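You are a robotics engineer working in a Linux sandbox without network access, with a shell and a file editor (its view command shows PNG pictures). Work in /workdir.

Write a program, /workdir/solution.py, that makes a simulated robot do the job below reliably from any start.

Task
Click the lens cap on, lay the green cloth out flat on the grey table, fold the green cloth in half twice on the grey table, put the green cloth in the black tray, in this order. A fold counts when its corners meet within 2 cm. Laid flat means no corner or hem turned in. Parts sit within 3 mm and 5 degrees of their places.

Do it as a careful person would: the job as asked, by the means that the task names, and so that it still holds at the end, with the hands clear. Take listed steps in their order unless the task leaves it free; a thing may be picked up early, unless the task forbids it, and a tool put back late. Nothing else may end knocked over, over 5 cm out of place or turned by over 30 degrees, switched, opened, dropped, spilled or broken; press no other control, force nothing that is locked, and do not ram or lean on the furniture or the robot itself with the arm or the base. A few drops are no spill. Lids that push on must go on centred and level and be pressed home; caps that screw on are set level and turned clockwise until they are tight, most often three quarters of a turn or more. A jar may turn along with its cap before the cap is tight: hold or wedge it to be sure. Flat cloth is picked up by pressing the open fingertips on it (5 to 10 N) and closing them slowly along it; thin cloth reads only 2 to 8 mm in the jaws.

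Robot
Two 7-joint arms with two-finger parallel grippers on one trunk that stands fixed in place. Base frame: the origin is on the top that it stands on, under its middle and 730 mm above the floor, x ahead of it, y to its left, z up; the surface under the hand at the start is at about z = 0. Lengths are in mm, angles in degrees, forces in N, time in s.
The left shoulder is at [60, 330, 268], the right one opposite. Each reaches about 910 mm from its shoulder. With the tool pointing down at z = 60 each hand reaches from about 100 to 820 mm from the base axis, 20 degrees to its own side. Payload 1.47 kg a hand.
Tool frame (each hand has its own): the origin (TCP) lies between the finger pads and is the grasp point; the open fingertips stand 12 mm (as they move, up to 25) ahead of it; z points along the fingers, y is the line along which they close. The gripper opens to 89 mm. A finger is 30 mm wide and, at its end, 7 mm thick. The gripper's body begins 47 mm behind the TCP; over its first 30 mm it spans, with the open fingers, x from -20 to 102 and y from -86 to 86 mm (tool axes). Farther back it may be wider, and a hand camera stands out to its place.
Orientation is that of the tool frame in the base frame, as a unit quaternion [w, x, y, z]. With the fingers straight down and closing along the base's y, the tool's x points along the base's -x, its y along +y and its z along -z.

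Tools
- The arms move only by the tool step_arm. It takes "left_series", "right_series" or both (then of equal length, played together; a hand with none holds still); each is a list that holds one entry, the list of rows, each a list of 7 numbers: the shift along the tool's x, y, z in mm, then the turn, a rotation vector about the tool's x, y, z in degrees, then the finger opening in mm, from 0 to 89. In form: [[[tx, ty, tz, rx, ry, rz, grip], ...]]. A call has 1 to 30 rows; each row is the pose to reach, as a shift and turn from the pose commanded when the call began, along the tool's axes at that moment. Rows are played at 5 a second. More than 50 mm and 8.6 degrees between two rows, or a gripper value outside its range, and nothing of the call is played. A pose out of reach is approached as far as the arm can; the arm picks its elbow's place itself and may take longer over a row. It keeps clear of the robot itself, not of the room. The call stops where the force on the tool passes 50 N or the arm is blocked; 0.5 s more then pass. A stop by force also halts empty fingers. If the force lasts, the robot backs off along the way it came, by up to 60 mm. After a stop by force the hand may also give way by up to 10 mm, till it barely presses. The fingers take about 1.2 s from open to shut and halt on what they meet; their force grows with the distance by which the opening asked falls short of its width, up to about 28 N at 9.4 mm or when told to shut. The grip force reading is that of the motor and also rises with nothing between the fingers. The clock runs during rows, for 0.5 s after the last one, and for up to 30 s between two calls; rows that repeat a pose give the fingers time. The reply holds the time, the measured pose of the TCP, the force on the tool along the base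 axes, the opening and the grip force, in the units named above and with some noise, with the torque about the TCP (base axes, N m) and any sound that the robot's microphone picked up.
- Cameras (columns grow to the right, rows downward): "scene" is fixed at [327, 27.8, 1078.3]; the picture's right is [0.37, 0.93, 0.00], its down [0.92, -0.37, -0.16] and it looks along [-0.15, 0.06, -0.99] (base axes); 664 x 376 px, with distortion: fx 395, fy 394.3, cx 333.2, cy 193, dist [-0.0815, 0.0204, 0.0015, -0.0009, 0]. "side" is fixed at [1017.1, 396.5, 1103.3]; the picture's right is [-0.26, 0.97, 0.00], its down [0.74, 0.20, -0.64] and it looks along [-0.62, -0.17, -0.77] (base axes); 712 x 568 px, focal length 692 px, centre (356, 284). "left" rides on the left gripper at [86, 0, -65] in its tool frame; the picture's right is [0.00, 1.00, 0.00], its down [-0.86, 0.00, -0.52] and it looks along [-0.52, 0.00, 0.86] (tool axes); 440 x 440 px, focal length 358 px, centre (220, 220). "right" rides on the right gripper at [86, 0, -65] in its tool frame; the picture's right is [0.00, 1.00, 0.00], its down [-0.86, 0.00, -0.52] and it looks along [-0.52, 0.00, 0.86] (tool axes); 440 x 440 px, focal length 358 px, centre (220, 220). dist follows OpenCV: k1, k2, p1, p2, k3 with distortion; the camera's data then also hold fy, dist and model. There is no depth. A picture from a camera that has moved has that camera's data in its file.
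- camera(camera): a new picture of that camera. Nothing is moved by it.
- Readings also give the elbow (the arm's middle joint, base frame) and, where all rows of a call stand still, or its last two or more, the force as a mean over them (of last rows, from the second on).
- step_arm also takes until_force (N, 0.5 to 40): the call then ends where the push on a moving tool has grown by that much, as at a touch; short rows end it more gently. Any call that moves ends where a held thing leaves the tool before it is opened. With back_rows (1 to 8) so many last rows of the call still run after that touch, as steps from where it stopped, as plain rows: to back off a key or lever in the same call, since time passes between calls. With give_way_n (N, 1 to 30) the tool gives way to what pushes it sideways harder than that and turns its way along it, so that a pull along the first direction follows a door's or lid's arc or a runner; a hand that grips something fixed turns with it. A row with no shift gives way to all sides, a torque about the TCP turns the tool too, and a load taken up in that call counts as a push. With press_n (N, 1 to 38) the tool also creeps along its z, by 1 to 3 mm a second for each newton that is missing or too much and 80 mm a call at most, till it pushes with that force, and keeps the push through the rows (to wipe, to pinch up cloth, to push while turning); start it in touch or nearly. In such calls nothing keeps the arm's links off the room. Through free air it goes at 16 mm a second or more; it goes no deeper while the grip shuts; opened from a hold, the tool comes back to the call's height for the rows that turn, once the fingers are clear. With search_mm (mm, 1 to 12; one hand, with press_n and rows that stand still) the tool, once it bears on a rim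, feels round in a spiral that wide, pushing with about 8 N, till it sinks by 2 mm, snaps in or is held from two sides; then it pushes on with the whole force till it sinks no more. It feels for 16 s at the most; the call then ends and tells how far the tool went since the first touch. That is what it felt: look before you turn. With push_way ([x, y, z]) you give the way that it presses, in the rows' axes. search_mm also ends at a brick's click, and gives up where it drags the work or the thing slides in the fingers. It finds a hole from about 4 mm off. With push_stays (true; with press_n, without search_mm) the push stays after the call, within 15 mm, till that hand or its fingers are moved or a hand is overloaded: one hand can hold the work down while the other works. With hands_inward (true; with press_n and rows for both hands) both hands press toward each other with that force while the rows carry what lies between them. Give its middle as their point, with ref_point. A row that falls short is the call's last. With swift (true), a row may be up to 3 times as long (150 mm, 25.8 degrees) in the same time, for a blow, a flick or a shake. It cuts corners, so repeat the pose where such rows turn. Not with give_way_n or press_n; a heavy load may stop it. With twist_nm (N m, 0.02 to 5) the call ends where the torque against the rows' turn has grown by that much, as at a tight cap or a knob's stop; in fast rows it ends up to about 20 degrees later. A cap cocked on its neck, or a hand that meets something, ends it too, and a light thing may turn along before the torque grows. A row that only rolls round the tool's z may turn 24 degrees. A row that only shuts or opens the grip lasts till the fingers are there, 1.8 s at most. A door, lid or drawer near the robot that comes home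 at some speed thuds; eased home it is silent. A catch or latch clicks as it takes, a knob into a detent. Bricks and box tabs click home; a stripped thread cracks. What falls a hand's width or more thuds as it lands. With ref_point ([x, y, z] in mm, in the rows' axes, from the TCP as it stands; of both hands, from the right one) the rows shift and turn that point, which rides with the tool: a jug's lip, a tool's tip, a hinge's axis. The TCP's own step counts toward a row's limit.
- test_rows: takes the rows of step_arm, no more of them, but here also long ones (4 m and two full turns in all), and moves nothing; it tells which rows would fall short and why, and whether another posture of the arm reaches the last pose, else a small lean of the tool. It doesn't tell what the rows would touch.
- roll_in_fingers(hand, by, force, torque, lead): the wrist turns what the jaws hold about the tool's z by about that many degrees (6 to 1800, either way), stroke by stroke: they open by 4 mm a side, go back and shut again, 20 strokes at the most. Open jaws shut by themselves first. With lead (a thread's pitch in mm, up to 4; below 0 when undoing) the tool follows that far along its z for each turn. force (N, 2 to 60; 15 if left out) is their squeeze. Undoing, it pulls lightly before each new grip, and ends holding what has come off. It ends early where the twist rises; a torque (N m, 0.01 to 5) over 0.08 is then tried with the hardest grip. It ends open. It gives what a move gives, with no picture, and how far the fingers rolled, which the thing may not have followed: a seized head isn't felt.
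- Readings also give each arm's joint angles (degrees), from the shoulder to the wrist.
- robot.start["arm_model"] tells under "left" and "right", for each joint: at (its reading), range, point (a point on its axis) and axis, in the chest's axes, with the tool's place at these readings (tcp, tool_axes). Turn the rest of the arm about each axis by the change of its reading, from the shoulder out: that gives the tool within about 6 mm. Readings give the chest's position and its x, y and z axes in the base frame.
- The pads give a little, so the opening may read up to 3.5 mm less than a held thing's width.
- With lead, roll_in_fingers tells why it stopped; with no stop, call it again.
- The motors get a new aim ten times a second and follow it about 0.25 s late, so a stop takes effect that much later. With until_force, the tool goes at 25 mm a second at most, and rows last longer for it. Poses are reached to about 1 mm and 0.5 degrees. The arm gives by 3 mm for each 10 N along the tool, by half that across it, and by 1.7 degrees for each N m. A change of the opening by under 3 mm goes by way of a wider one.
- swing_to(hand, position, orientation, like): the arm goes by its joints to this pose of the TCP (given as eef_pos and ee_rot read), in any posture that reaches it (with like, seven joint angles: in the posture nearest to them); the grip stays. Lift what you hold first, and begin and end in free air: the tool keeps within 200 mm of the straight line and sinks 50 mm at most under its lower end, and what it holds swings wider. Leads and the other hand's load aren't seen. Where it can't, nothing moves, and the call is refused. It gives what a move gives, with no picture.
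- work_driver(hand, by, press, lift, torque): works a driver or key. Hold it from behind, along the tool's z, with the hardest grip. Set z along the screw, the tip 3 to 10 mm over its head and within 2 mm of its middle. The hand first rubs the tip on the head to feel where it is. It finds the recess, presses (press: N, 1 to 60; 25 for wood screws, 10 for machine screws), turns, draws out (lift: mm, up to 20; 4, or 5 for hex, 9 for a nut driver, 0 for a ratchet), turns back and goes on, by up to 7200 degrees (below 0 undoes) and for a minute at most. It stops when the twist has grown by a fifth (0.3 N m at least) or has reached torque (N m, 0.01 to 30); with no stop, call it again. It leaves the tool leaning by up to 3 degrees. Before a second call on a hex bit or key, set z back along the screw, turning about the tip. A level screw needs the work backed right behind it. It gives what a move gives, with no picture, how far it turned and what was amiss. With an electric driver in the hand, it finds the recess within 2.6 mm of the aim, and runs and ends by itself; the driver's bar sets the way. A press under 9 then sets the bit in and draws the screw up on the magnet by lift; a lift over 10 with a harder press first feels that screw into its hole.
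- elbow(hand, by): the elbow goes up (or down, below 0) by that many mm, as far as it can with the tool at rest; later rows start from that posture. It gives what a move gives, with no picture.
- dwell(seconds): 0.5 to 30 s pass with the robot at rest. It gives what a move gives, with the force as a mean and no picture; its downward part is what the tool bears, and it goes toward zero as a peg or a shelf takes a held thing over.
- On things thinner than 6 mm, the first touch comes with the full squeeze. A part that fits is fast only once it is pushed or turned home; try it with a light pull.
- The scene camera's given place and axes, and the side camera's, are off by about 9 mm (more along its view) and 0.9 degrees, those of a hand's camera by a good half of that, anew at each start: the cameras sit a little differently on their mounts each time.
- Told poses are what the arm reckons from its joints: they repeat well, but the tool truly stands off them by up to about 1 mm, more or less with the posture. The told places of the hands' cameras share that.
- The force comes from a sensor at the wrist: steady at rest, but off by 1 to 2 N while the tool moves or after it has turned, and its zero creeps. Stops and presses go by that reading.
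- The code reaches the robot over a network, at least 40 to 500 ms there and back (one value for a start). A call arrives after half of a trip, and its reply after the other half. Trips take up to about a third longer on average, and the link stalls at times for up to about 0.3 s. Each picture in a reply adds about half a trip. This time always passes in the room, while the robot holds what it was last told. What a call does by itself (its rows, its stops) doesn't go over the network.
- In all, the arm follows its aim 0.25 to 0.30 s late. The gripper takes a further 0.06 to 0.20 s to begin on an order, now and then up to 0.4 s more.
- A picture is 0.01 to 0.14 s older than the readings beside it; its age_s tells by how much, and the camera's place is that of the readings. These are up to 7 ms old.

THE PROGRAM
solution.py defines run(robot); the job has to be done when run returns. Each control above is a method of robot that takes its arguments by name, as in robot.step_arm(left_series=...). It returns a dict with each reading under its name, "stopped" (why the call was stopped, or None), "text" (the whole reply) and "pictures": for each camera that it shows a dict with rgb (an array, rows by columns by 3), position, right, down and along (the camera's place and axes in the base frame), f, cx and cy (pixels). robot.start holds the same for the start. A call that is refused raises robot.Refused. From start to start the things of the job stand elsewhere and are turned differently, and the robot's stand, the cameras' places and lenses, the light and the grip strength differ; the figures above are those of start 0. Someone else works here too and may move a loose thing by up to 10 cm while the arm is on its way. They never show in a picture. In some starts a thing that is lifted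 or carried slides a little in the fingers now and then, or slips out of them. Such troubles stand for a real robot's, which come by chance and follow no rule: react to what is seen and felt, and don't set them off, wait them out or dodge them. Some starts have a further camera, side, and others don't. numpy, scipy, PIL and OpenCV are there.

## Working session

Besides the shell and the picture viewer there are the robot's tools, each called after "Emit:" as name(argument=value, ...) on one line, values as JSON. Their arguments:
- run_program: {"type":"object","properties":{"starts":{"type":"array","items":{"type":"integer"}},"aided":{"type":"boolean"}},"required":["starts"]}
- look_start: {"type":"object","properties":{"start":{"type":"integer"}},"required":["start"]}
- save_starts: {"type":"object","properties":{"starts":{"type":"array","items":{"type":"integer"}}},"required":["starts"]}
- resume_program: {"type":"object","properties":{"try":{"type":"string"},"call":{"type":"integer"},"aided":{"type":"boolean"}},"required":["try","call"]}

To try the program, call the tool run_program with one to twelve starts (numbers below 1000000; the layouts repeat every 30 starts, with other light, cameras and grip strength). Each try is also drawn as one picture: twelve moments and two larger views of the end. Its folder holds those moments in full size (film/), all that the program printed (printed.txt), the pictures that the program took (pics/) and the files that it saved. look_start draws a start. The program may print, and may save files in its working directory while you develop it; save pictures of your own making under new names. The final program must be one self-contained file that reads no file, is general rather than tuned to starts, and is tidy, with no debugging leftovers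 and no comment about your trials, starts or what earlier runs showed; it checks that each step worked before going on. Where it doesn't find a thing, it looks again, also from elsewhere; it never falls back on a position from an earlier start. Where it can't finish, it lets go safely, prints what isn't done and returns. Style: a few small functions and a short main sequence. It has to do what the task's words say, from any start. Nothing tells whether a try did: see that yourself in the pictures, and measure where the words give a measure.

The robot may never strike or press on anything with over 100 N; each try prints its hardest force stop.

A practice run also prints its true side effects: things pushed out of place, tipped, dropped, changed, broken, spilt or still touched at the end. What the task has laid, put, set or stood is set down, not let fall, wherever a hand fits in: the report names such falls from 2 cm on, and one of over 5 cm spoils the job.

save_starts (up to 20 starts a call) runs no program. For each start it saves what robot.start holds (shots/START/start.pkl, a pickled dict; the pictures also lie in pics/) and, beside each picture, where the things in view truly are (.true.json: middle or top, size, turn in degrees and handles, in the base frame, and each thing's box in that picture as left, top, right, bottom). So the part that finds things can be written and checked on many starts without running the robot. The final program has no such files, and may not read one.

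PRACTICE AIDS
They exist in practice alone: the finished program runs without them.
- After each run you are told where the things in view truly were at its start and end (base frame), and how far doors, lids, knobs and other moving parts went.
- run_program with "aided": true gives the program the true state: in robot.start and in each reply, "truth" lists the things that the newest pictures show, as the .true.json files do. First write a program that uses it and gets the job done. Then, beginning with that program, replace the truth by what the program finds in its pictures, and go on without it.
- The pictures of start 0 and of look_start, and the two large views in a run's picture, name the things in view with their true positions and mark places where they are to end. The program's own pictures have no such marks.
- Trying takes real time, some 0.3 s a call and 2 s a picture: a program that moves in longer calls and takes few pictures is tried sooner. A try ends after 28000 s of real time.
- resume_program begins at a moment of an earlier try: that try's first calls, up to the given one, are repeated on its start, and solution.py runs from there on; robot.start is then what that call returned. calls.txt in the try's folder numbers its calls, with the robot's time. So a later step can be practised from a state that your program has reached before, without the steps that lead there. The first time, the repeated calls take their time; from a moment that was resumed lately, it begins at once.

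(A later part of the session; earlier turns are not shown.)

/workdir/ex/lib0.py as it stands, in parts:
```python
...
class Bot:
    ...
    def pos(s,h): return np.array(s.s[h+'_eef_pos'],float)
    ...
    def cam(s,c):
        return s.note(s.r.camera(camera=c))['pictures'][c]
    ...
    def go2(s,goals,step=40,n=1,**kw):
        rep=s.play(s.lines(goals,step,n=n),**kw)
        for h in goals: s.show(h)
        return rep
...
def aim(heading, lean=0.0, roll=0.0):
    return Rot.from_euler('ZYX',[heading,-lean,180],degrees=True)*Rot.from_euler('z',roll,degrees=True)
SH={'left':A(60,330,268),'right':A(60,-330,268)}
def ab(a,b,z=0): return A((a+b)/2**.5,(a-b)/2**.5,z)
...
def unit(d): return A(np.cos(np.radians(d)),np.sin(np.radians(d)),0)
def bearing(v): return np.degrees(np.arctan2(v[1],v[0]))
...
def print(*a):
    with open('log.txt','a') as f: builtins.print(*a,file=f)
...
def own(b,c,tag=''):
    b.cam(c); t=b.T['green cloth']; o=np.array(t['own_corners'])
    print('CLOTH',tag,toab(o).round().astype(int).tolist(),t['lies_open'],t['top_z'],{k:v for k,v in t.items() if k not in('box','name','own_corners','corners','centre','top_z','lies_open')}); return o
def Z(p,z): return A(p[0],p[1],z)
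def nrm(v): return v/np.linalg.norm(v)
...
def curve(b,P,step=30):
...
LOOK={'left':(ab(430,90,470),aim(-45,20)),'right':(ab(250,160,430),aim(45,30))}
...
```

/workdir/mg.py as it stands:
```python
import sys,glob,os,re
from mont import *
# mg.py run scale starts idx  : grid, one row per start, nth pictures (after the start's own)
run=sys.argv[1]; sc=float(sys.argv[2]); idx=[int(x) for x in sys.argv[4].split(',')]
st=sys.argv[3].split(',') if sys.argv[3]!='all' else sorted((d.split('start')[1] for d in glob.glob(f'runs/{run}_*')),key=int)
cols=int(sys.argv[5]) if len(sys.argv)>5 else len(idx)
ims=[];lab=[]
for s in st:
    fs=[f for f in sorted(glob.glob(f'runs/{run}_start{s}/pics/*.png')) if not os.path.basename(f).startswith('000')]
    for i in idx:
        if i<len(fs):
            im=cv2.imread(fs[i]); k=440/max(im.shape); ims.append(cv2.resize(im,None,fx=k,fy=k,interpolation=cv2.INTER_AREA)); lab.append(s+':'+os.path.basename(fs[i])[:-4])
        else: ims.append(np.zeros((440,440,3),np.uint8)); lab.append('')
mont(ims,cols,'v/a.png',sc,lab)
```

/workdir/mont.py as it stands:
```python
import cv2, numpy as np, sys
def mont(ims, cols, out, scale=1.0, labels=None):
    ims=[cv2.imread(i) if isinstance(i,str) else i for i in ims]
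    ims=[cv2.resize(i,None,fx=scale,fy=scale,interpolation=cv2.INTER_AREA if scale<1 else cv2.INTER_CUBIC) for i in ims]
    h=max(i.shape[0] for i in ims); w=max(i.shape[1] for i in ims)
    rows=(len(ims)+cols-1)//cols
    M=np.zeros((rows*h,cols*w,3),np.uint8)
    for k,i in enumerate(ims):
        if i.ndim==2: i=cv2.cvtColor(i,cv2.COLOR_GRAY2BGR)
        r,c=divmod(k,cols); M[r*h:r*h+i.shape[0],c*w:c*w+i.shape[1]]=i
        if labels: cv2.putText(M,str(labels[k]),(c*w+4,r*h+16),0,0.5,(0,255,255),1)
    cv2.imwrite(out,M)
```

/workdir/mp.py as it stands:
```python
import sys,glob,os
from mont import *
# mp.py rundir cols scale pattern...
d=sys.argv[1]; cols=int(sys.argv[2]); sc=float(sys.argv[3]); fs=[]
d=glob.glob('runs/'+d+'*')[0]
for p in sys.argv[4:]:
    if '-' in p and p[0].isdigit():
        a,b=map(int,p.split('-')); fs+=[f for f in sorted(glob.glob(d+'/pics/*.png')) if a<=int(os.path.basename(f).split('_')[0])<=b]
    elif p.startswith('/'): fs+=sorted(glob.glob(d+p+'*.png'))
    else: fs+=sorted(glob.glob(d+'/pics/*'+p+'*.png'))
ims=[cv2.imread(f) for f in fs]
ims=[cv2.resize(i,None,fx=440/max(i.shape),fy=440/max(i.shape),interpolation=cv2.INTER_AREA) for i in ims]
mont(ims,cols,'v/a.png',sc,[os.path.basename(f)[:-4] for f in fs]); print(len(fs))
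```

View /workdir/v/a.png

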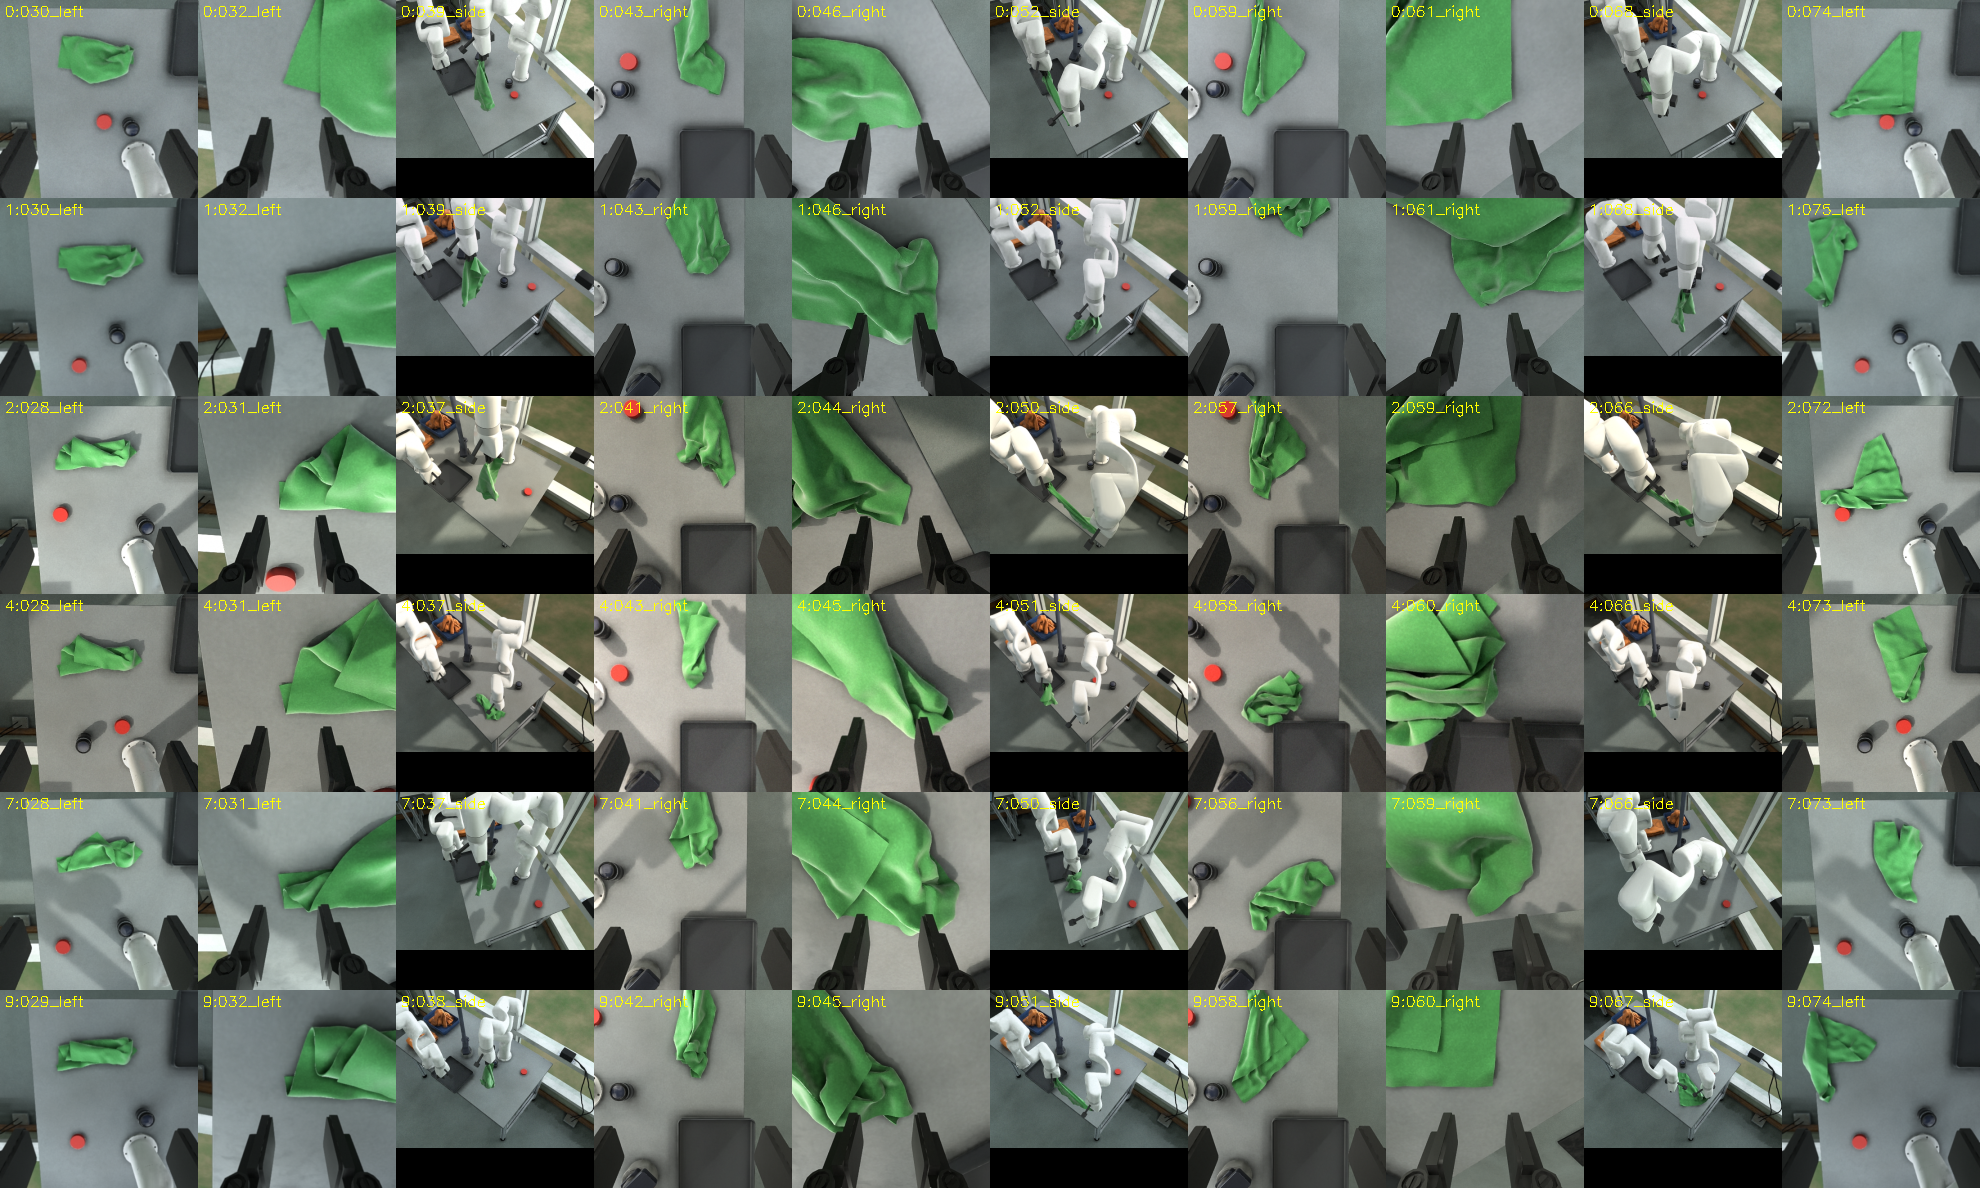

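```bash
cd /workdir; cat > lg.py <<'E'
import sys,glob,re
run=sys.argv[1]
st=sys.argv[2].split(',') if len(sys.argv)>2 else sorted((d.split('start')[1] for d in glob.glob(f'runs/{run}_*')),key=int)
for s in st:
    print('==',s); g={}
    for l in open(f'runs/{run}_start{s}/log.txt'):
        m=re.search(r'\] (left|right) .* gap (\S+) (\S+)',l)
        if m: g[m[1][0]]=m[2]+'/'+m[3]
        if l.startswith('CLOTH'): print(' ',l[6:].strip().replace(', ',',').replace(' {}',''),*[k+v for k,v in sorted(g.items()) if float(v.split('/')[0])<20])
        elif ('>>' in l and 'taken' not in l) or 'STOP' in l or 'REFUSED' in l or l.startswith('#'): print(' ',l.strip()[:170])
E
python3 lg.py 006 1,2,4,6,7,9,15 | grep -v -E "^  (start|hang )"
```

```text
== 1
  kite1 [[332,139,2],[413,174,1],[566,194,1],[455,146,5]] 0.28 53.0
  hang2 [[405,170,125],[412,180,152],[431,193,428],[406,141,321]] 0.1 470.0 l3.6/27.4
  kite2 [[385,175,1],[388,189,1],[656,184,20],[543,140,5]] 0.41 84.0 l3.6/27.9
  STOP stopped in row 12 (right hand): the held thing left the tool; the commanded pose is now the measured one
  tri hang [[487,207,1],[501,207,2],[634,216,145],[653,183,81]] 0.19 239.0 l2.9/27.6 r0.0/23.0
  tri [[475,208,1],[506,212,2],[659,126,2],[615,76,1]] 0.28 51.0 l2.9/28.3
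  >> ['right hand out of reach, approached as far as the arm can: row 16 (row 16: the arm is stretched; short by 9.0 mm and 0.0 degrees)']
  sheet [[551,168,76],[562,182,112],[598,219,330],[595,188,263]] 0.11 428.0 l2.9/27.8 r0.0/20.3
  flat [[561,214,3],[561,315,2],[699,74,6],[681,117,-56]] 0.32 38.0
== 2
  kite1 [[343,155,1],[424,168,1],[575,162,1],[518,144,15]] 0.22 53.0
  hang2 [[351,197,97],[388,118,160],[448,132,459],[484,238,282]] 0.1 470.0 l2.8/4.6
  kite2 [[310,257,4],[421,104,1],[675,166,50],[559,190,1]] 0.4 77.0 l2.8/4.2
  tri hang [[224,296,298],[412,318,71],[646,290,254],[450,330,155]] 0.18 298.0 l2.8/27.7 r2.4/26.4
  tri [[274,96,7],[422,209,1],[664,43,30],[481,164,5]] 0.41 47.0 l2.8/28.2
  >> ['left hand out of reach, approached as far as the arm can: row 22 (row 22: the arm is stretched; short by 15.0 mm and 0.0 degrees)']
  sheet [[391,274,122],[339,313,354],[639,310,331],[412,287,354]] 0.16 393.0 l2.4/28.0 r2.4/27.7
  flat [[424,241,8],[356,28,4],[641,51,3],[406,-8,6]] 0.4 29.0
== 4
  kite1 [[341,127,1],[418,163,1],[573,138,3],[513,151,10]] 0.24 47.0
  STOP stopped in row 4 (left hand): the held thing left the tool; the commanded pose is now the measured one
  hang2 [[349,125,1],[428,162,1],[585,134,2],[525,153,8]] 0.24 45.0 l0.0/22.4
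  kite2 [[349,125,1],[428,162,1],[585,134,2],[525,153,8]] 0.24 45.0 l0.0/22.8
  tri hang [[192,303,158],[269,311,79],[324,297,72],[314,334,183]] 0.12 306.0 l0.0/22.9 r3.2/27.8
  tri [[192,127,1],[241,206,3],[334,202,4],[298,141,12]] 0.22 54.0 l0.0/22.7
  >> ['left hand out of reach, approached as far as the arm can: row 22 (row 22: the arm is stretched; short by 16.0 mm and 0.0 degrees)']
  sheet [[311,303,56],[322,301,255],[380,342,237],[319,320,51]] 0.12 377.0 l0.0/22.6 r5.5/3.9
  flat [[328,259,1],[342,111,1],[411,149,5],[338,327,2]] 0.37 35.0
== 6
  kite1 [[365,165,1],[420,177,1],[522,223,1],[497,152,3]] 0.21 49.0
  hang2 [[385,138,146],[431,173,182],[433,130,342],[394,74,282]] 0.1 460.0 l1.7/8.7
  kite2 [[429,148,1],[462,156,1],[602,147,6],[526,96,3]] 0.31 70.0 l1.7/8.8
  >> ['stops so far: 1, the hardest at 50 N']
  STOP stopped in row 4 (left hand): the force on the tool passed its limit at 50 N (the readings are from after the stop); the commanded pose is now the measured one
  tri hang [[385,169,1],[450,148,1],[592,144,1],[466,128,1]] 0.25 67.0 l4.0/0.0 r3.6/16.6
  >> ['stops so far: 1, the hardest at 50 N']
  >> ['stops so far: 1, the hardest at 50 N']
  >> ['stops so far: 1, the hardest at 50 N']
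  >> ['stops so far: 1, the hardest at 50 N']
  tri [[178,92,1],[254,175,4],[341,208,1],[212,123,13]] 0.26 51.0 l3.6/0.0
  >> ['stops so far: 1, the hardest at 50 N']
  >> ['stops so far: 1, the hardest at 50 N']
  >> ['stops so far: 1, the hardest at 50 N']
  >> ['stops so far: 1, the hardest at 50 N']
  >> ['left hand out of reach, approached as far as the arm can: row 22 (row 22: the arm is stretched; short by 10.0 mm and 0.0 degrees)', 'stops so far: 1, the hardest at 
  sheet [[302,313,97],[332,344,332],[344,290,185],[353,310,25]] 0.13 387.0 l3.1/0.1 r3.6/6.8
  >> ['stops so far: 1, the hardest at 50 N']
  >> ['stops so far: 1, the hardest at 50 N']
  >> ['stops so far: 1, the hardest at 50 N']
  >> ['stops so far: 1, the hardest at 50 N']
  flat [[274,285,1],[324,79,2],[357,185,27],[371,183,1]] 0.32 43.0 l3.1/0.1
== 7
  kite1 [[309,124,1],[420,160,1],[573,148,2],[431,231,1]] 0.23 50.0
  hang2 [[381,145,94],[397,145,148],[473,151,444],[380,187,267]] 0.11 472.0 l7.6/23.7
  kite2 [[375,135,3],[384,142,1],[675,129,11],[468,199,28]] 0.31 83.0 l7.6/23.7
  STOP stopped in row 10 (left hand): the held thing left the tool; the commanded pose is now the measured one
  tri hang [[214,137,97],[222,225,12],[324,232,2],[313,174,1]] 0.15 194.0 l0.0/0.1 r2.1/27.7
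  tri [[149,87,7],[199,228,1],[301,305,15],[311,246,1]] 0.34 49.0 l0.0/0.0
  >> ['left hand out of reach, approached as far as the arm can: row 27 (row 27: the arm is stretched; short by 19.0 mm and 0.0 degrees)']
  sheet [[339,304,9],[318,311,141],[296,310,382],[349,401,130]] 0.11 384.0 l0.0/0.0 r4.4/27.6
  flat [[345,161,1],[298,233,13],[297,-10,6],[380,261,14]] 0.31 50.0
== 9
  kite1 [[347,141,11],[425,156,1],[579,121,2],[521,136,13]] 0.22 51.0
  hang2 [[356,162,80],[386,115,165],[401,168,449],[438,162,213]] 0.09 471.0 l2.6/27.7
  kite2 [[322,158,15],[398,104,1],[640,165,63],[457,158,1]] 0.31 85.0 l2.6/27.3
  tri hang [[230,260,237],[412,307,77],[606,306,273],[400,312,151]] 0.17 298.0 l2.6/28.2 r1.9/28.2
  tri [[235,24,1],[441,235,1],[614,54,32],[429,164,6]] 0.48 54.0 l2.6/27.9
  STOP stopped in row 6 (right hand): the held thing left the tool; the commanded pose is now the measured one
  sheet [[284,25,1],[491,243,1],[616,97,116],[479,179,6]] 0.47 137.0 l2.6/27.8 r0.0/22.5
  flat [[443,194,1],[619,271,6],[610,14,4],[635,249,8]] 0.36 40.0
== 15
  kite1 [[288,175,1],[411,124,1],[576,256,2],[437,35,1]] 0.38 54.0
  hang2 [[357,145,67],[450,218,160],[430,156,463],[450,152,211]] 0.11 466.0 l1.5/9.8
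  kite2 [[283,120,6],[446,227,1],[660,168,35],[498,154,1]] 0.34 72.0 l1.5/9.5
  tri hang [[221,257,275],[371,331,102],[638,318,244],[450,312,91]] 0.17 285.0 l1.5/9.4 r2.9/27.4
  tri [[242,3,1],[373,231,1],[625,89,1],[447,228,7]] 0.48 42.0 l1.5/9.3
  >> ['left hand out of reach, approached as far as the arm can: row 22 (row 22: the arm is stretched; short by 18.0 mm and 0.0 degrees)']
  sheet [[350,305,78],[332,323,365],[621,331,334],[648,304,128]] 0.17 380.0 l1.5/9.0 r2.4/28.3
  flat [[332,314,1],[327,28,9],[626,94,3],[643,280,7]] 0.82 16.0
```

```bash
cd /workdir; python3 - <<'E'
import glob,re
for d in sorted(glob.glob('runs/006_*')):
    L=[l for l in open(d+'/log.txt') if 'taken' not in l and 'so far' not in l]
    out=[]
    P=[(re.search(r't=(\S+)\] (left|right) \[(.*?)\] F \[(.*?)\] gap (\S+) (\S+)',l),l) for l in L]
    for i,(m,l) in enumerate(P):
        if m and i and P[i-1][0] and P[i-1][0][2]==m[2] and 34<float(P[i-1][0][5])<38 and float(m[5])<20:
            nx=next((k for k,_ in P[i+1:] if k and k[2]==m[2]))
            out.append(f"{m[2][0]} z{m[3].split()[2]} F{m[4].split(',')[2]} dt{float(m[1])-float(P[i-1][0][1]):.1f} {m[5]}/{m[6]}>{nx[5]}/{nx[6]}")
    print(d[9:],' | '.join(out))
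E
python3 mg.py 006 0.9 1,9,15,13 12,14 4
```

```text
start0 l z26.4 F 7.2 dt4.0 2.3/28.4>2.3/28.3 | r z28.7 F 5.2 dt3.0 6.3/17.3>3.3/27.9 | r z27.4 F 5.0 dt2.8 6.9/21.5>2.6/10.3
start1 l z28.2 F 5.3 dt2.5 3.6/28.1>3.6/27.4 | r z28.3 F 5.2 dt6.7 6.8/6.8>0.0/23.0 | r z57.3 F 8.8 dt3.2 0.0/20.4>0.0/20.3
start10 l z26.5 F 6.0 dt2.0 2.3/28.0>2.3/28.4 | r z31. F 5.9 dt6.3 7.2/10.3>2.3/28.0 | r z28.6 F 5.6 dt6.3 2.7/12.5>2.3/12.0
start13 l z27.5 F 5.4 dt2.4 0.0/19.7>0.0/19.9 | r z32. F 5.8 dt2.1 3.6/16.3>3.2/23.9 | r z30. F 6.5 dt2.8 3.2/23.9>3.2/23.9
start14 l z26.2 F 5.8 dt2.4 0.0/22.9>0.0/22.5 | r z31.3 F 6.8 dt2.4 3.2/28.0>2.8/27.7 | r z29.4 F 5.9 dt2.2 7.6/20.4>5.2/28.1
start15 l z27.4 F 6.6 dt10.7 1.5/9.2>1.5/9.8 | r z28.1 F 4.9 dt2.9 2.9/27.8>2.9/27.4 | r z27. F 6.0 dt6.5 5.5/4.1>2.4/28.3
start17 l z26.4 F 6.2 dt3.0 0.0/22.8>0.0/23.1 | r z33.2 F 5.8 dt3.2 2.9/27.9>2.9/27.9 | r z27.5 F 4.3 dt1.8 0.0/21.1>0.0/21.0
start2 l z27.2 F 6.1 dt6.4 3.2/6.0>2.8/4.6 | r z26.3 F 5.7 dt2.4 2.4/25.9>2.4/26.4 | r z26.2 F 6.1 dt2.7 2.4/27.4>2.4/27.7
start4 l z26.9 F 6.1 dt6.6 4.8/4.4>0.0/22.4 | r z32.7 F 6.2 dt2.5 3.2/28.2>3.2/27.8 | r z29.8 F 6.2 dt6.4 6.0/5.0>5.5/3.9
start6 l z27.3 F 5.8 dt6.3 1.7/8.4>1.7/8.7 | r z28.7 F 5.6 dt6.7 6.1/5.5>3.6/16.6 | r z28.1 F 5.6 dt6.6 4.0/8.3>3.6/6.8
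start7 l z28.1 F 5.4 dt1.8 7.6/24.2>7.6/23.7 | r z28.8 F 6.2 dt2.2 2.1/27.8>2.1/27.7 | r z27.5 F 6.4 dt4.6 4.8/28.5>4.4/27.6
start9 l z27.6 F 4.8 dt6.4 6.7/13.5>2.6/27.7 | r z28.4 F 7.3 dt6.7 5.1/4.3>1.9/28.2 | r z26.6 F 5.9 dt6.6 5.1/2.8>0.0/22.5
```

View /workdir/v/a.png

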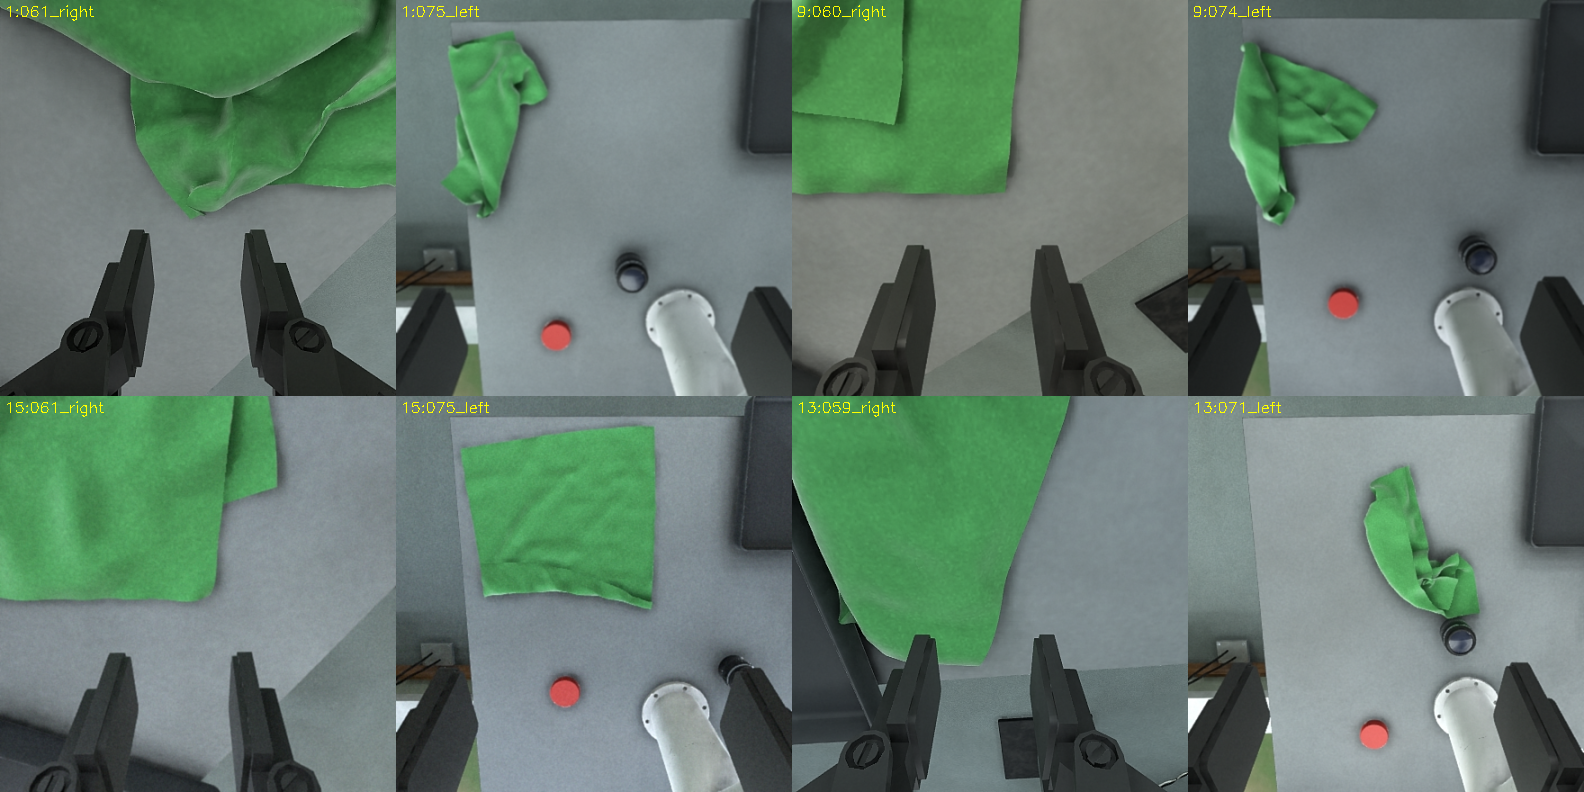

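```bash
cd /workdir; cat >> ex/lib0.py <<'E'
L='left'; Rt='right'
def tipoff(R):
    "TCP relative to the lowest edge of the fingertips"
    x=R.apply([1,0,0]); s=np.clip(-x[2]*20,-1,1)
    return -R.apply([s*13,0,24.5])
def pinch2(b,G,g=50,f=6,n=3):
    b.go2({h:(Z(p,80)+tipoff(R),R,g) for h,(p,R) in G.items()})
    b.go2({h:(Z(p,3)+tipoff(R),R,g) for h,(p,R) in G.items()})
    b.go2({h:(None,None,g) for h in G},press_n=f,n=2)
    for h in G: b.cam(h)
    b.go2({h:(None,None,0) for h in G},press_n=f,n=n)
    for h in G: b.cam(h)
E
cat > ex/e5.py <<'E'
def run(robot):
    b=Bot(robot); c=own(b,L)
    pr,pl=c[0],c[3]; e=nrm(Z(pl-pr,0)); hd=bearing(e)-90; o=unit(hd); R=aim(hd)
    b.go2({Rt:(Z(pr,200),R),L:(Z(pl,200),R)})
    pinch2(b,{Rt:(pr+32*e-6*o,R),L:(pl-32*e-6*o,R)})
    R=aim(-45); w=100
    def two(*W,step=30): curve(b,{L:[(ab(470+w,y,z),R) for y,z in W],Rt:[(ab(470-w,y,z),R) for y,z in W]},step)
    two((290,100)); own(b,'side'); b.cam(L); b.cam(Rt)
    two((150,390),(-30,390)); own(b,'side'); b.cam(L)
    b.go2({L:(ab(470+150,-30,390),),Rt:(ab(470-150,-30,390),)},until_force=2); w=np.linalg.norm(b.pos(L)-b.pos(Rt))/2-2; print('# w',w)
    own(b,'side'); b.cam(L)
    two((0,325),(230,90),(318,35)); own(b,'side'); b.cam(L)
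    b.go2({h:(None,None,0) for h in SH},press_n=4,n=2)
    b.go2({h:(b.pos(h)+ab(s*24,0),None,50) for h,s in ((L,1),(Rt,-1))},press_n=4,n=4); b.cam(L)
    b.go2({h:(Z(b.pos(h),120),) for h in SH})
    b.go2({L:(*LOOK[L],89),Rt:(ab(200,320,200),R,89)}); own(b,L,'flat')
E
cat ex/lib0.py ex/e5.py > solution.py
```

```text
(no output)
```

Emit:
resume_program(try="runs/006_start15", call=57, aided=true)

```text
start 15: the program ran to its end; ended at 158 s after 29 calls; force stops 0; side effects: cloth tray was pushed out of place; picture: runs/007_start15/film.png
truly, at the start (base frame, mm): camera lens middle [49.0, 194.0, 30.0], turned -86.0 degrees; lens cap middle [240.0, 444.0, 8.0], turned 15.0 degrees; green cloth middle [452.0, 233.0, 29.0], its own corners [[370.0, 206.0, 5.0], [444.0, 262.0, 5.0], [595.0, 292.0, 1.0], [387.0, 235.0, 58.0]], 20% lying open; grey table top [-7.0, 35.0, 0.0], turned 45.0 degrees; cloth tray top [343.0, 182.0, 4.0], turned 51.0 degrees; black tray middle [343.0, 182.0, 15.0], turned 51.0 degrees
truly, at the end (base frame, mm): camera lens middle [49.0, 194.0, 30.0], turned -86.0 degrees; lens cap middle [240.0, 444.0, 8.0], turned 15.0 degrees; green cloth middle [462.0, 216.0, 2.0], its own corners [[466.0, -3.0, 1.0], [255.0, 204.0, 15.0], [461.0, 439.0, 2.0], [678.0, 216.0, 4.0]], 98% lying open; grey table top [-7.0, 35.0, 0.0], turned 45.0 degrees; cloth tray top [203.0, -130.0, 4.0], turned 45.0 degrees; black tray middle [203.0, -130.0, 15.0], turned 45.0 degrees
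```

```bash
cd /workdir; grep -v taken runs/007*/log.txt | sed 's/ q \[.*//' | cut -c1-200; python3 mp.py 007 6 0.7 0-999
```

```text
CLOTH  [[332, 314, 1], [327, 28, 9], [626, 94, 3], [643, 280, 7]] 0.82 16.0 {}
[4s t=126.2] right [456.8  12.9 200.9] F [-1.2, 1.0, 0.2] gap 88.9 0.1
[4s t=126.2] left [653.6 257.6 200.1] F [0.0, -0.1, -0.4] gap 88.4 0.2
[6s t=128.2] right [473.9  41.3 104.4] F [-1.3, 1.1, 0.1] gap 49.9 0.0
[6s t=128.2] left [627.9 235.6 105. ] F [-0.4, -0.2, 0.0] gap 50.4 0.0
[8s t=129.5] right [471.5  41.6  27.4] F [-1.0, 1.1, 0.2] gap 49.9 0.1
[8s t=129.5] left [628.  236.   27.1] F [-0.2, -0.2, -0.2] gap 50.4 0.1
[10s t=130.6] right [472.6  42.7  25. ] F [-2.0, 0.4, 4.8] gap 50.4 0.6
[10s t=130.6] left [628.7 235.9  24.8] F [-1.0, 0.0, 3.6] gap 50.4 0.5
[21s t=134.3] right [476.8  46.9  29.4] F [4.4, 7.7, 5.9] gap 2.4 27.6
[21s t=134.3] left [627.4 231.5  26.8] F [-3.8, -4.5, 5.5] gap 9.7 24.3
[28s t=136.1] left [608.4 202.2  95.7] F [0.1, -0.5, -0.1] gap 9.2 23.1
[28s t=136.1] right [462.2  52.3  92.3] F [-1.2, 1.1, -0.2] gap 2.0 28.4
CLOTH  [[355, 296, 53], [324, 40, 8], [625, 130, 4], [579, 293, 58]] 0.73 85.0 {}
   >> ['right hand out of reach, approached as far as the arm can: row 16 (row 16: the arm is stretched; short by 31.0 mm and 0.0 degrees)']
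[48s t=140.8] left [401.9 401.7 390.7] F [-0.2, -0.3, -0.2] gap 9.2 22.8
[48s t=140.8] right [282.8 239.1 388.9] F [-1.1, 0.8, 0.1] gap 2.0 28.2
CLOTH  [[362, 37, 349], [332, 39, 115], [626, -18, 89], [570, 10, 353]] 0.2 378.0 {}
  STOP stopped in row 1 (left hand): the force on the tool changed by as much as was asked; the commanded pose now lies on the row's line, as far along as the tool got
[59s t=143.4] left [407.5 420.9 390. ] F [-1.4, -0.8, -0.1] gap 9.2 22.9
[59s t=143.4] right [257.2 241.9 389.4] F [1.2, 1.3, -0.1] gap 2.0 28.0
# w 114.86685800516757
CLOTH  [[344, 16, 350], [320, -25, 114], [627, -36, 86], [582, 1, 353]] 0.16 377.0 {}
[82s t=148.9] left [638.2 190.4  36.1] F [-0.6, -0.5, 0.2] gap 9.2 22.7
[82s t=148.9] right [475.6  27.1  34.9] F [0.3, 0.7, 0.2] gap 2.0 28.1
CLOTH  [[343, 323, 1], [325, 35, 14], [636, 17, 2], [598, 321, 1]] 0.94 26.0 {}
[89s t=150.5] left [638.2 190.4  32.2] F [-0.4, -0.3, 0.2] gap 9.2 22.9
[89s t=150.5] right [475.8  27.   31.5] F [0.3, 0.5, 0.6] gap 2.0 28.1
[93s t=152.0] left [655.2 207.5  26.7] F [0.0, 0.0, 0.2] gap 49.9 0.1
[93s t=152.0] right [458.5   9.8  31.5] F [0.1, 0.2, 0.0] gap 49.5 0.0
[98s t=154.2] left [655.  207.  119.5] F [0.2, 0.2, 0.1] gap 49.9 0.0
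[98s t=154.2] right [458.3   9.9 119.9] F [0.2, 0.0, 0.1] gap 49.5 0.1
[101s t=157.3] left [367.  239.9 469.6] F [-0.5, -0.4, 0.6] gap 88.4 0.0
[101s t=157.3] right [367.5 -85.1 199.6] F [0.1, 0.3, -0.1] gap 88.9 0.1
CLOTH flat [[327, 332, 1], [325, 36, 15], [636, 16, 2], [632, 327, 4]] 0.98 15.0 {}
17
```

View /workdir/v/a.png

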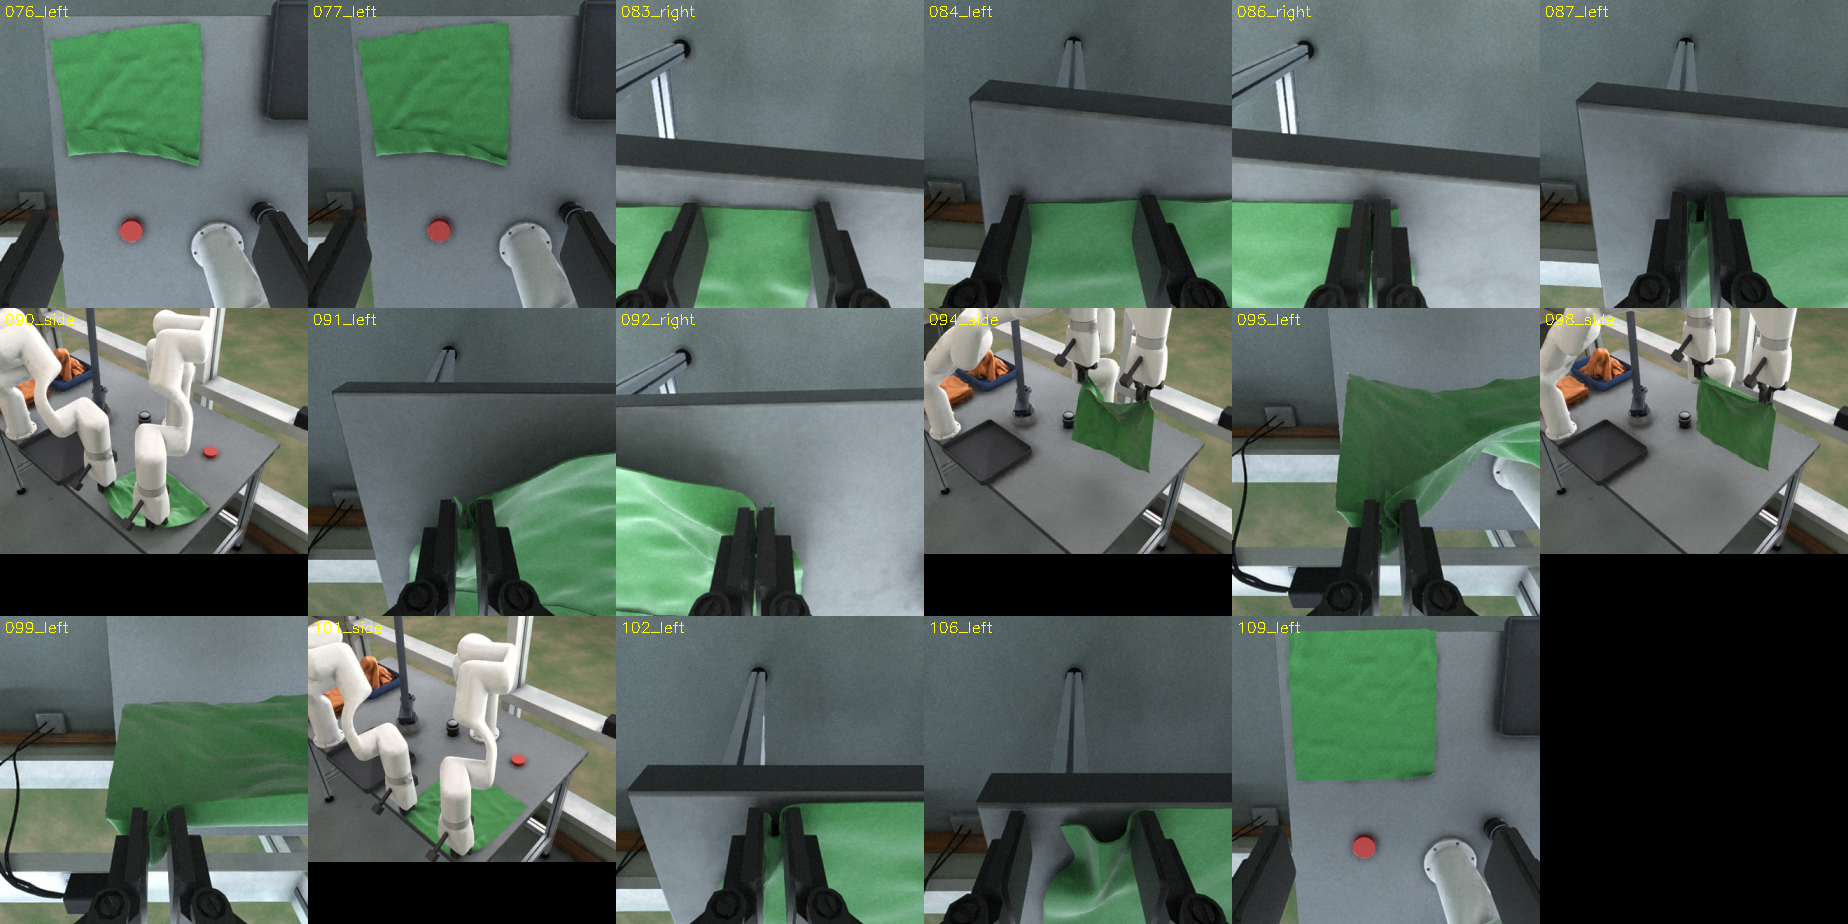

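```bash
cd /workdir; tail -2 runs/007*/calls.txt; cat > ex/e6.py <<'E'
def run(robot):
    b=Bot(robot); c=own(b,L)
    pr,pl=c[0],c[3]; e=nrm(Z(pl-pr,0)); hd=bearing(e)-90; o=unit(hd)
    if V==1: Rr=Rl=aim(hd); Er=El=aim(hd); g=44; ins=28; dep=-2; slack=24; over=0
    if V==2: Rr=Rl=aim(hd,-20); Er=El=aim(hd,35); g=44; ins=28; dep=12; slack=24; over=0
    if V==3: Rr=Er=aim(hd+90); Rl=El=aim(hd+90); g=36; ins=8; dep=26; slack=0; over=-30
    if V==4: Rr=Er=aim(hd+135); Rl=El=aim(hd+45); g=44; ins=26; dep=26; slack=14; over=-25
    b.go2({Rt:(Z(pr,200),Rr),L:(Z(pl,200),Rl)})
    P={Rt:pr+ins*e-dep*o,L:pl-ins*e-dep*o}; R0={Rt:Rr,L:Rl}; R1={Rt:Er,L:El}; S={Rt:1,L:-1}
    b.go2({h:(Z(P[h],80)+tipoff(R0[h]),R0[h],g) for h in P})
    b.go2({h:(Z(P[h],1)+tipoff(R0[h]),R0[h],g) for h in P})
    b.go2({h:(None,None,g) for h in P},press_n=6,n=2)
    b.go2({h:(b.pos(h)+S[h]*e*min(slack,20),None,0) for h in P},press_n=6,n=6); b.cam(L); b.cam(Rt)
    W={h:[] for h in P}
    for t,z in ((0.02,25),(0.25,95),(0.5,125),(0.75,90),(0.95,30),(1,10)):
        for h in P:
            R=R0[h]*Rot.from_rotvec((R0[h].inv()*R1[h]).as_rotvec()*t)
            W[h].append((Z(P[h]+S[h]*e*(slack+3)-o*t*(310-dep+over),z)+tipoff(R),R))
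    curve(b,W,20); own(b,'side'); b.cam(L); b.cam(Rt)
    b.go2({h:(None,None,40) for h in P}); b.cam(L); own(b,Rt)
    b.go2({h:(Z(b.pos(h),120),) for h in P}); b.cam(L); own(b,Rt)
    b.go2({L:(*LOOK[L],89),Rt:(ab(200,320,200),aim(0),89)}); own(b,L,'fold')
E
(cat ex/lib0.py; echo V=1; cat ex/e6.py) > solution.py
```

```text
85 157.3 s step_arm
86 157.5 s camera
```

Emit:
resume_program(try="runs/007_start15", call=86, aided=true)

```text
start 15: the program ran to its end; ended at 182 s after 20 calls; force stops 0; side effects: cloth tray was pushed out of place; picture: runs/008_start15/film.png
truly, at the start (base frame, mm): camera lens middle [49.0, 194.0, 30.0], turned -86.0 degrees; lens cap middle [240.0, 444.0, 8.0], turned 15.0 degrees; green cloth middle [452.0, 233.0, 29.0], its own corners [[370.0, 206.0, 5.0], [444.0, 262.0, 5.0], [595.0, 292.0, 1.0], [387.0, 235.0, 58.0]], 20% lying open; grey table top [-7.0, 35.0, 0.0], turned 45.0 degrees; cloth tray top [343.0, 182.0, 4.0], turned 51.0 degrees; black tray middle [343.0, 182.0, 15.0], turned 51.0 degrees
truly, at the end (base frame, mm): camera lens middle [49.0, 194.0, 30.0], turned -86.0 degrees; lens cap middle [240.0, 444.0, 8.0], turned 15.0 degrees; green cloth middle [382.0, 294.0, 6.0], its own corners [[263.0, 232.0, 10.0], [246.0, 217.0, 13.0], [452.0, 446.0, 1.0], [416.0, 382.0, 8.0]], 45% lying open; grey table top [-7.0, 35.0, 0.0], turned 45.0 degrees; cloth tray top [203.0, -130.0, 4.0], turned 45.0 degrees; black tray middle [203.0, -130.0, 15.0], turned 45.0 degrees
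```

```bash
cd /workdir; (cat ex/lib0.py; echo V=2; cat ex/e6.py) > solution.py
```

```text
(no output)
```

Emit:
resume_program(try="runs/007_start15", call=86, aided=true)

```text
start 15: the program ran to its end; ended at 183 s after 20 calls; force stops 0; side effects: cloth tray was pushed out of place; picture: runs/009_start15/film.png
truly, at the start (base frame, mm): camera lens middle [49.0, 194.0, 30.0], turned -86.0 degrees; lens cap middle [240.0, 444.0, 8.0], turned 15.0 degrees; green cloth middle [452.0, 233.0, 29.0], its own corners [[370.0, 206.0, 5.0], [444.0, 262.0, 5.0], [595.0, 292.0, 1.0], [387.0, 235.0, 58.0]], 20% lying open; grey table top [-7.0, 35.0, 0.0], turned 45.0 degrees; cloth tray top [343.0, 182.0, 4.0], turned 51.0 degrees; black tray middle [343.0, 182.0, 15.0], turned 51.0 degrees
truly, at the end (base frame, mm): camera lens middle [49.0, 194.0, 30.0], turned -86.0 degrees; lens cap middle [240.0, 444.0, 8.0], turned 15.0 degrees; green cloth middle [398.0, 275.0, 6.0], its own corners [[265.0, 247.0, 34.0], [257.0, 202.0, 15.0], [458.0, 440.0, 2.0], [399.0, 428.0, 10.0]], 48% lying open; grey table top [-7.0, 35.0, 0.0], turned 45.0 degrees; cloth tray top [203.0, -130.0, 4.0], turned 45.0 degrees; black tray middle [203.0, -130.0, 15.0], turned 45.0 degrees
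```

```bash
cd /workdir; (cat ex/lib0.py; echo V=3; cat ex/e6.py) > solution.py
```

```text
(no output)
```

Emit:
resume_program(try="runs/007_start15", call=86, aided=true)

```text
start 15: the program ran to its end; ended at 186 s after 20 calls; force stops 0; side effects: cloth tray was pushed out of place; picture: runs/010_start15/film.png
truly, at the start (base frame, mm): camera lens middle [49.0, 194.0, 30.0], turned -86.0 degrees; lens cap middle [240.0, 444.0, 8.0], turned 15.0 degrees; green cloth middle [452.0, 233.0, 29.0], its own corners [[370.0, 206.0, 5.0], [444.0, 262.0, 5.0], [595.0, 292.0, 1.0], [387.0, 235.0, 58.0]], 20% lying open; grey table top [-7.0, 35.0, 0.0], turned 45.0 degrees; cloth tray top [343.0, 182.0, 4.0], turned 51.0 degrees; black tray middle [343.0, 182.0, 15.0], turned 51.0 degrees
truly, at the end (base frame, mm): camera lens middle [49.0, 194.0, 30.0], turned -86.0 degrees; lens cap middle [240.0, 444.0, 8.0], turned 15.0 degrees; green cloth middle [410.0, 269.0, 4.0], its own corners [[282.0, 171.0, 9.0], [265.0, 192.0, 14.0], [470.0, 433.0, 2.0], [489.0, 401.0, 8.0]], 46% lying open; grey table top [-7.0, 35.0, 0.0], turned 45.0 degrees; cloth tray top [203.0, -130.0, 4.0], turned 45.0 degrees; black tray middle [203.0, -130.0, 15.0], turned 45.0 degrees
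```

```bash
cd /workdir; (cat ex/lib0.py; echo V=4; cat ex/e6.py) > solution.py
```

```text
(no output)
```

Emit:
resume_program(try="runs/007_start15", call=86, aided=true)

```text
start 15: the program ran to its end; ended at 184 s after 20 calls; force stops 0; side effects: cloth tray was pushed out of place; picture: runs/011_start15/film.png
truly, at the start (base frame, mm): camera lens middle [49.0, 194.0, 30.0], turned -86.0 degrees; lens cap middle [240.0, 444.0, 8.0], turned 15.0 degrees; green cloth middle [452.0, 233.0, 29.0], its own corners [[370.0, 206.0, 5.0], [444.0, 262.0, 5.0], [595.0, 292.0, 1.0], [387.0, 235.0, 58.0]], 20% lying open; grey table top [-7.0, 35.0, 0.0], turned 45.0 degrees; cloth tray top [343.0, 182.0, 4.0], turned 51.0 degrees; black tray middle [343.0, 182.0, 15.0], turned 51.0 degrees
truly, at the end (base frame, mm): camera lens middle [49.0, 194.0, 30.0], turned -86.0 degrees; lens cap middle [240.0, 444.0, 8.0], turned 15.0 degrees; green cloth middle [401.0, 290.0, 7.0], its own corners [[296.0, 195.0, 38.0], [269.0, 212.0, 14.0], [472.0, 442.0, 2.0], [471.0, 398.0, 5.0]], 39% lying open; grey table top [-7.0, 35.0, 0.0], turned 45.0 degrees; cloth tray top [203.0, -130.0, 4.0], turned 45.0 degrees; black tray middle [203.0, -130.0, 15.0], turned 45.0 degrees
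```

```bash
cd /workdir; for r in 008 009 010 011; do python3 lg.py $r; done; python3 - <<'E'
from mont import *
import glob
ims=[]
for r in ('008','009','010','011'):
    fs=sorted(glob.glob(f'runs/{r}*/pics/*.png')); fs=[f for f in fs if 'left' in f][2:]
    ims+=fs
mont(ims,5,'v/a.png',0.7)
E
```

```text
== 15
  [[327,332,1],[325,36,15],[636,16,2],[632,327,4]] 0.98 15.0
  [[366,18,2],[327,21,14],[634,4,2],[562,16,3]] 0.43 30.0 l8.8/27.4 r2.9/4.5
  [[347,18,3],[329,16,9],[635,4,1],[556,17,5]] 0.45 29.0
  [[350,22,10],[327,21,13],[635,4,1],[564,24,8]] 0.45 30.0
  fold [[350,22,10],[327,21,13],[635,4,1],[564,24,8]] 0.45 30.0
== 15
  [[327,332,1],[325,36,15],[636,16,2],[632,327,4]] 0.98 15.0
  >> ['left hand out of reach, approached as far as the arm can: row 11 (row 11: the arm is stretched; short by 7.0 mm and 1.0 degrees)']
  >> ['right hand out of reach, approached as far as the arm can: row 24 (row 24: the arm would meet the other arm; short by 13.0 mm and 1.0 degrees)']
  [[376,58,39],[325,39,15],[635,13,2],[578,55,22]] 0.45 43.0 l7.9/23.7 r2.9/4.5
  [[368,47,52],[324,40,15],[635,13,2],[581,34,44]] 0.45 52.0
  [[362,13,34],[325,39,15],[635,13,2],[585,-21,10]] 0.48 34.0
  fold [[362,13,34],[325,39,15],[635,13,2],[585,-21,10]] 0.48 34.0
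== 15
  [[327,332,1],[325,36,15],[636,16,2],[632,327,4]] 0.98 15.0
  [[324,65,4],[324,40,13],[639,28,1],[628,58,4]] 0.46 20.0 l2.4/27.7 r2.4/27.5
  [[324,83,4],[323,52,14],[639,26,2],[629,62,8]] 0.46 21.0
  [[320,78,9],[323,52,14],[639,26,2],[629,62,8]] 0.46 21.0
  fold [[320,78,9],[323,52,14],[639,26,2],[629,62,8]] 0.46 21.0
== 15
  [[327,332,1],[325,36,15],[636,16,2],[632,327,4]] 0.98 15.0
  [[347,63,27],[336,36,15],[643,29,2],[610,52,8]] 0.39 32.0 l2.0/27.9 r3.3/6.7
  [[350,64,26],[345,30,6],[647,23,1],[616,52,6]] 0.39 37.0
  [[347,71,38],[340,40,14],[646,21,2],[614,52,5]] 0.39 38.0
  fold [[347,71,38],[340,40,14],[646,21,2],[614,52,5]] 0.39 38.0
```

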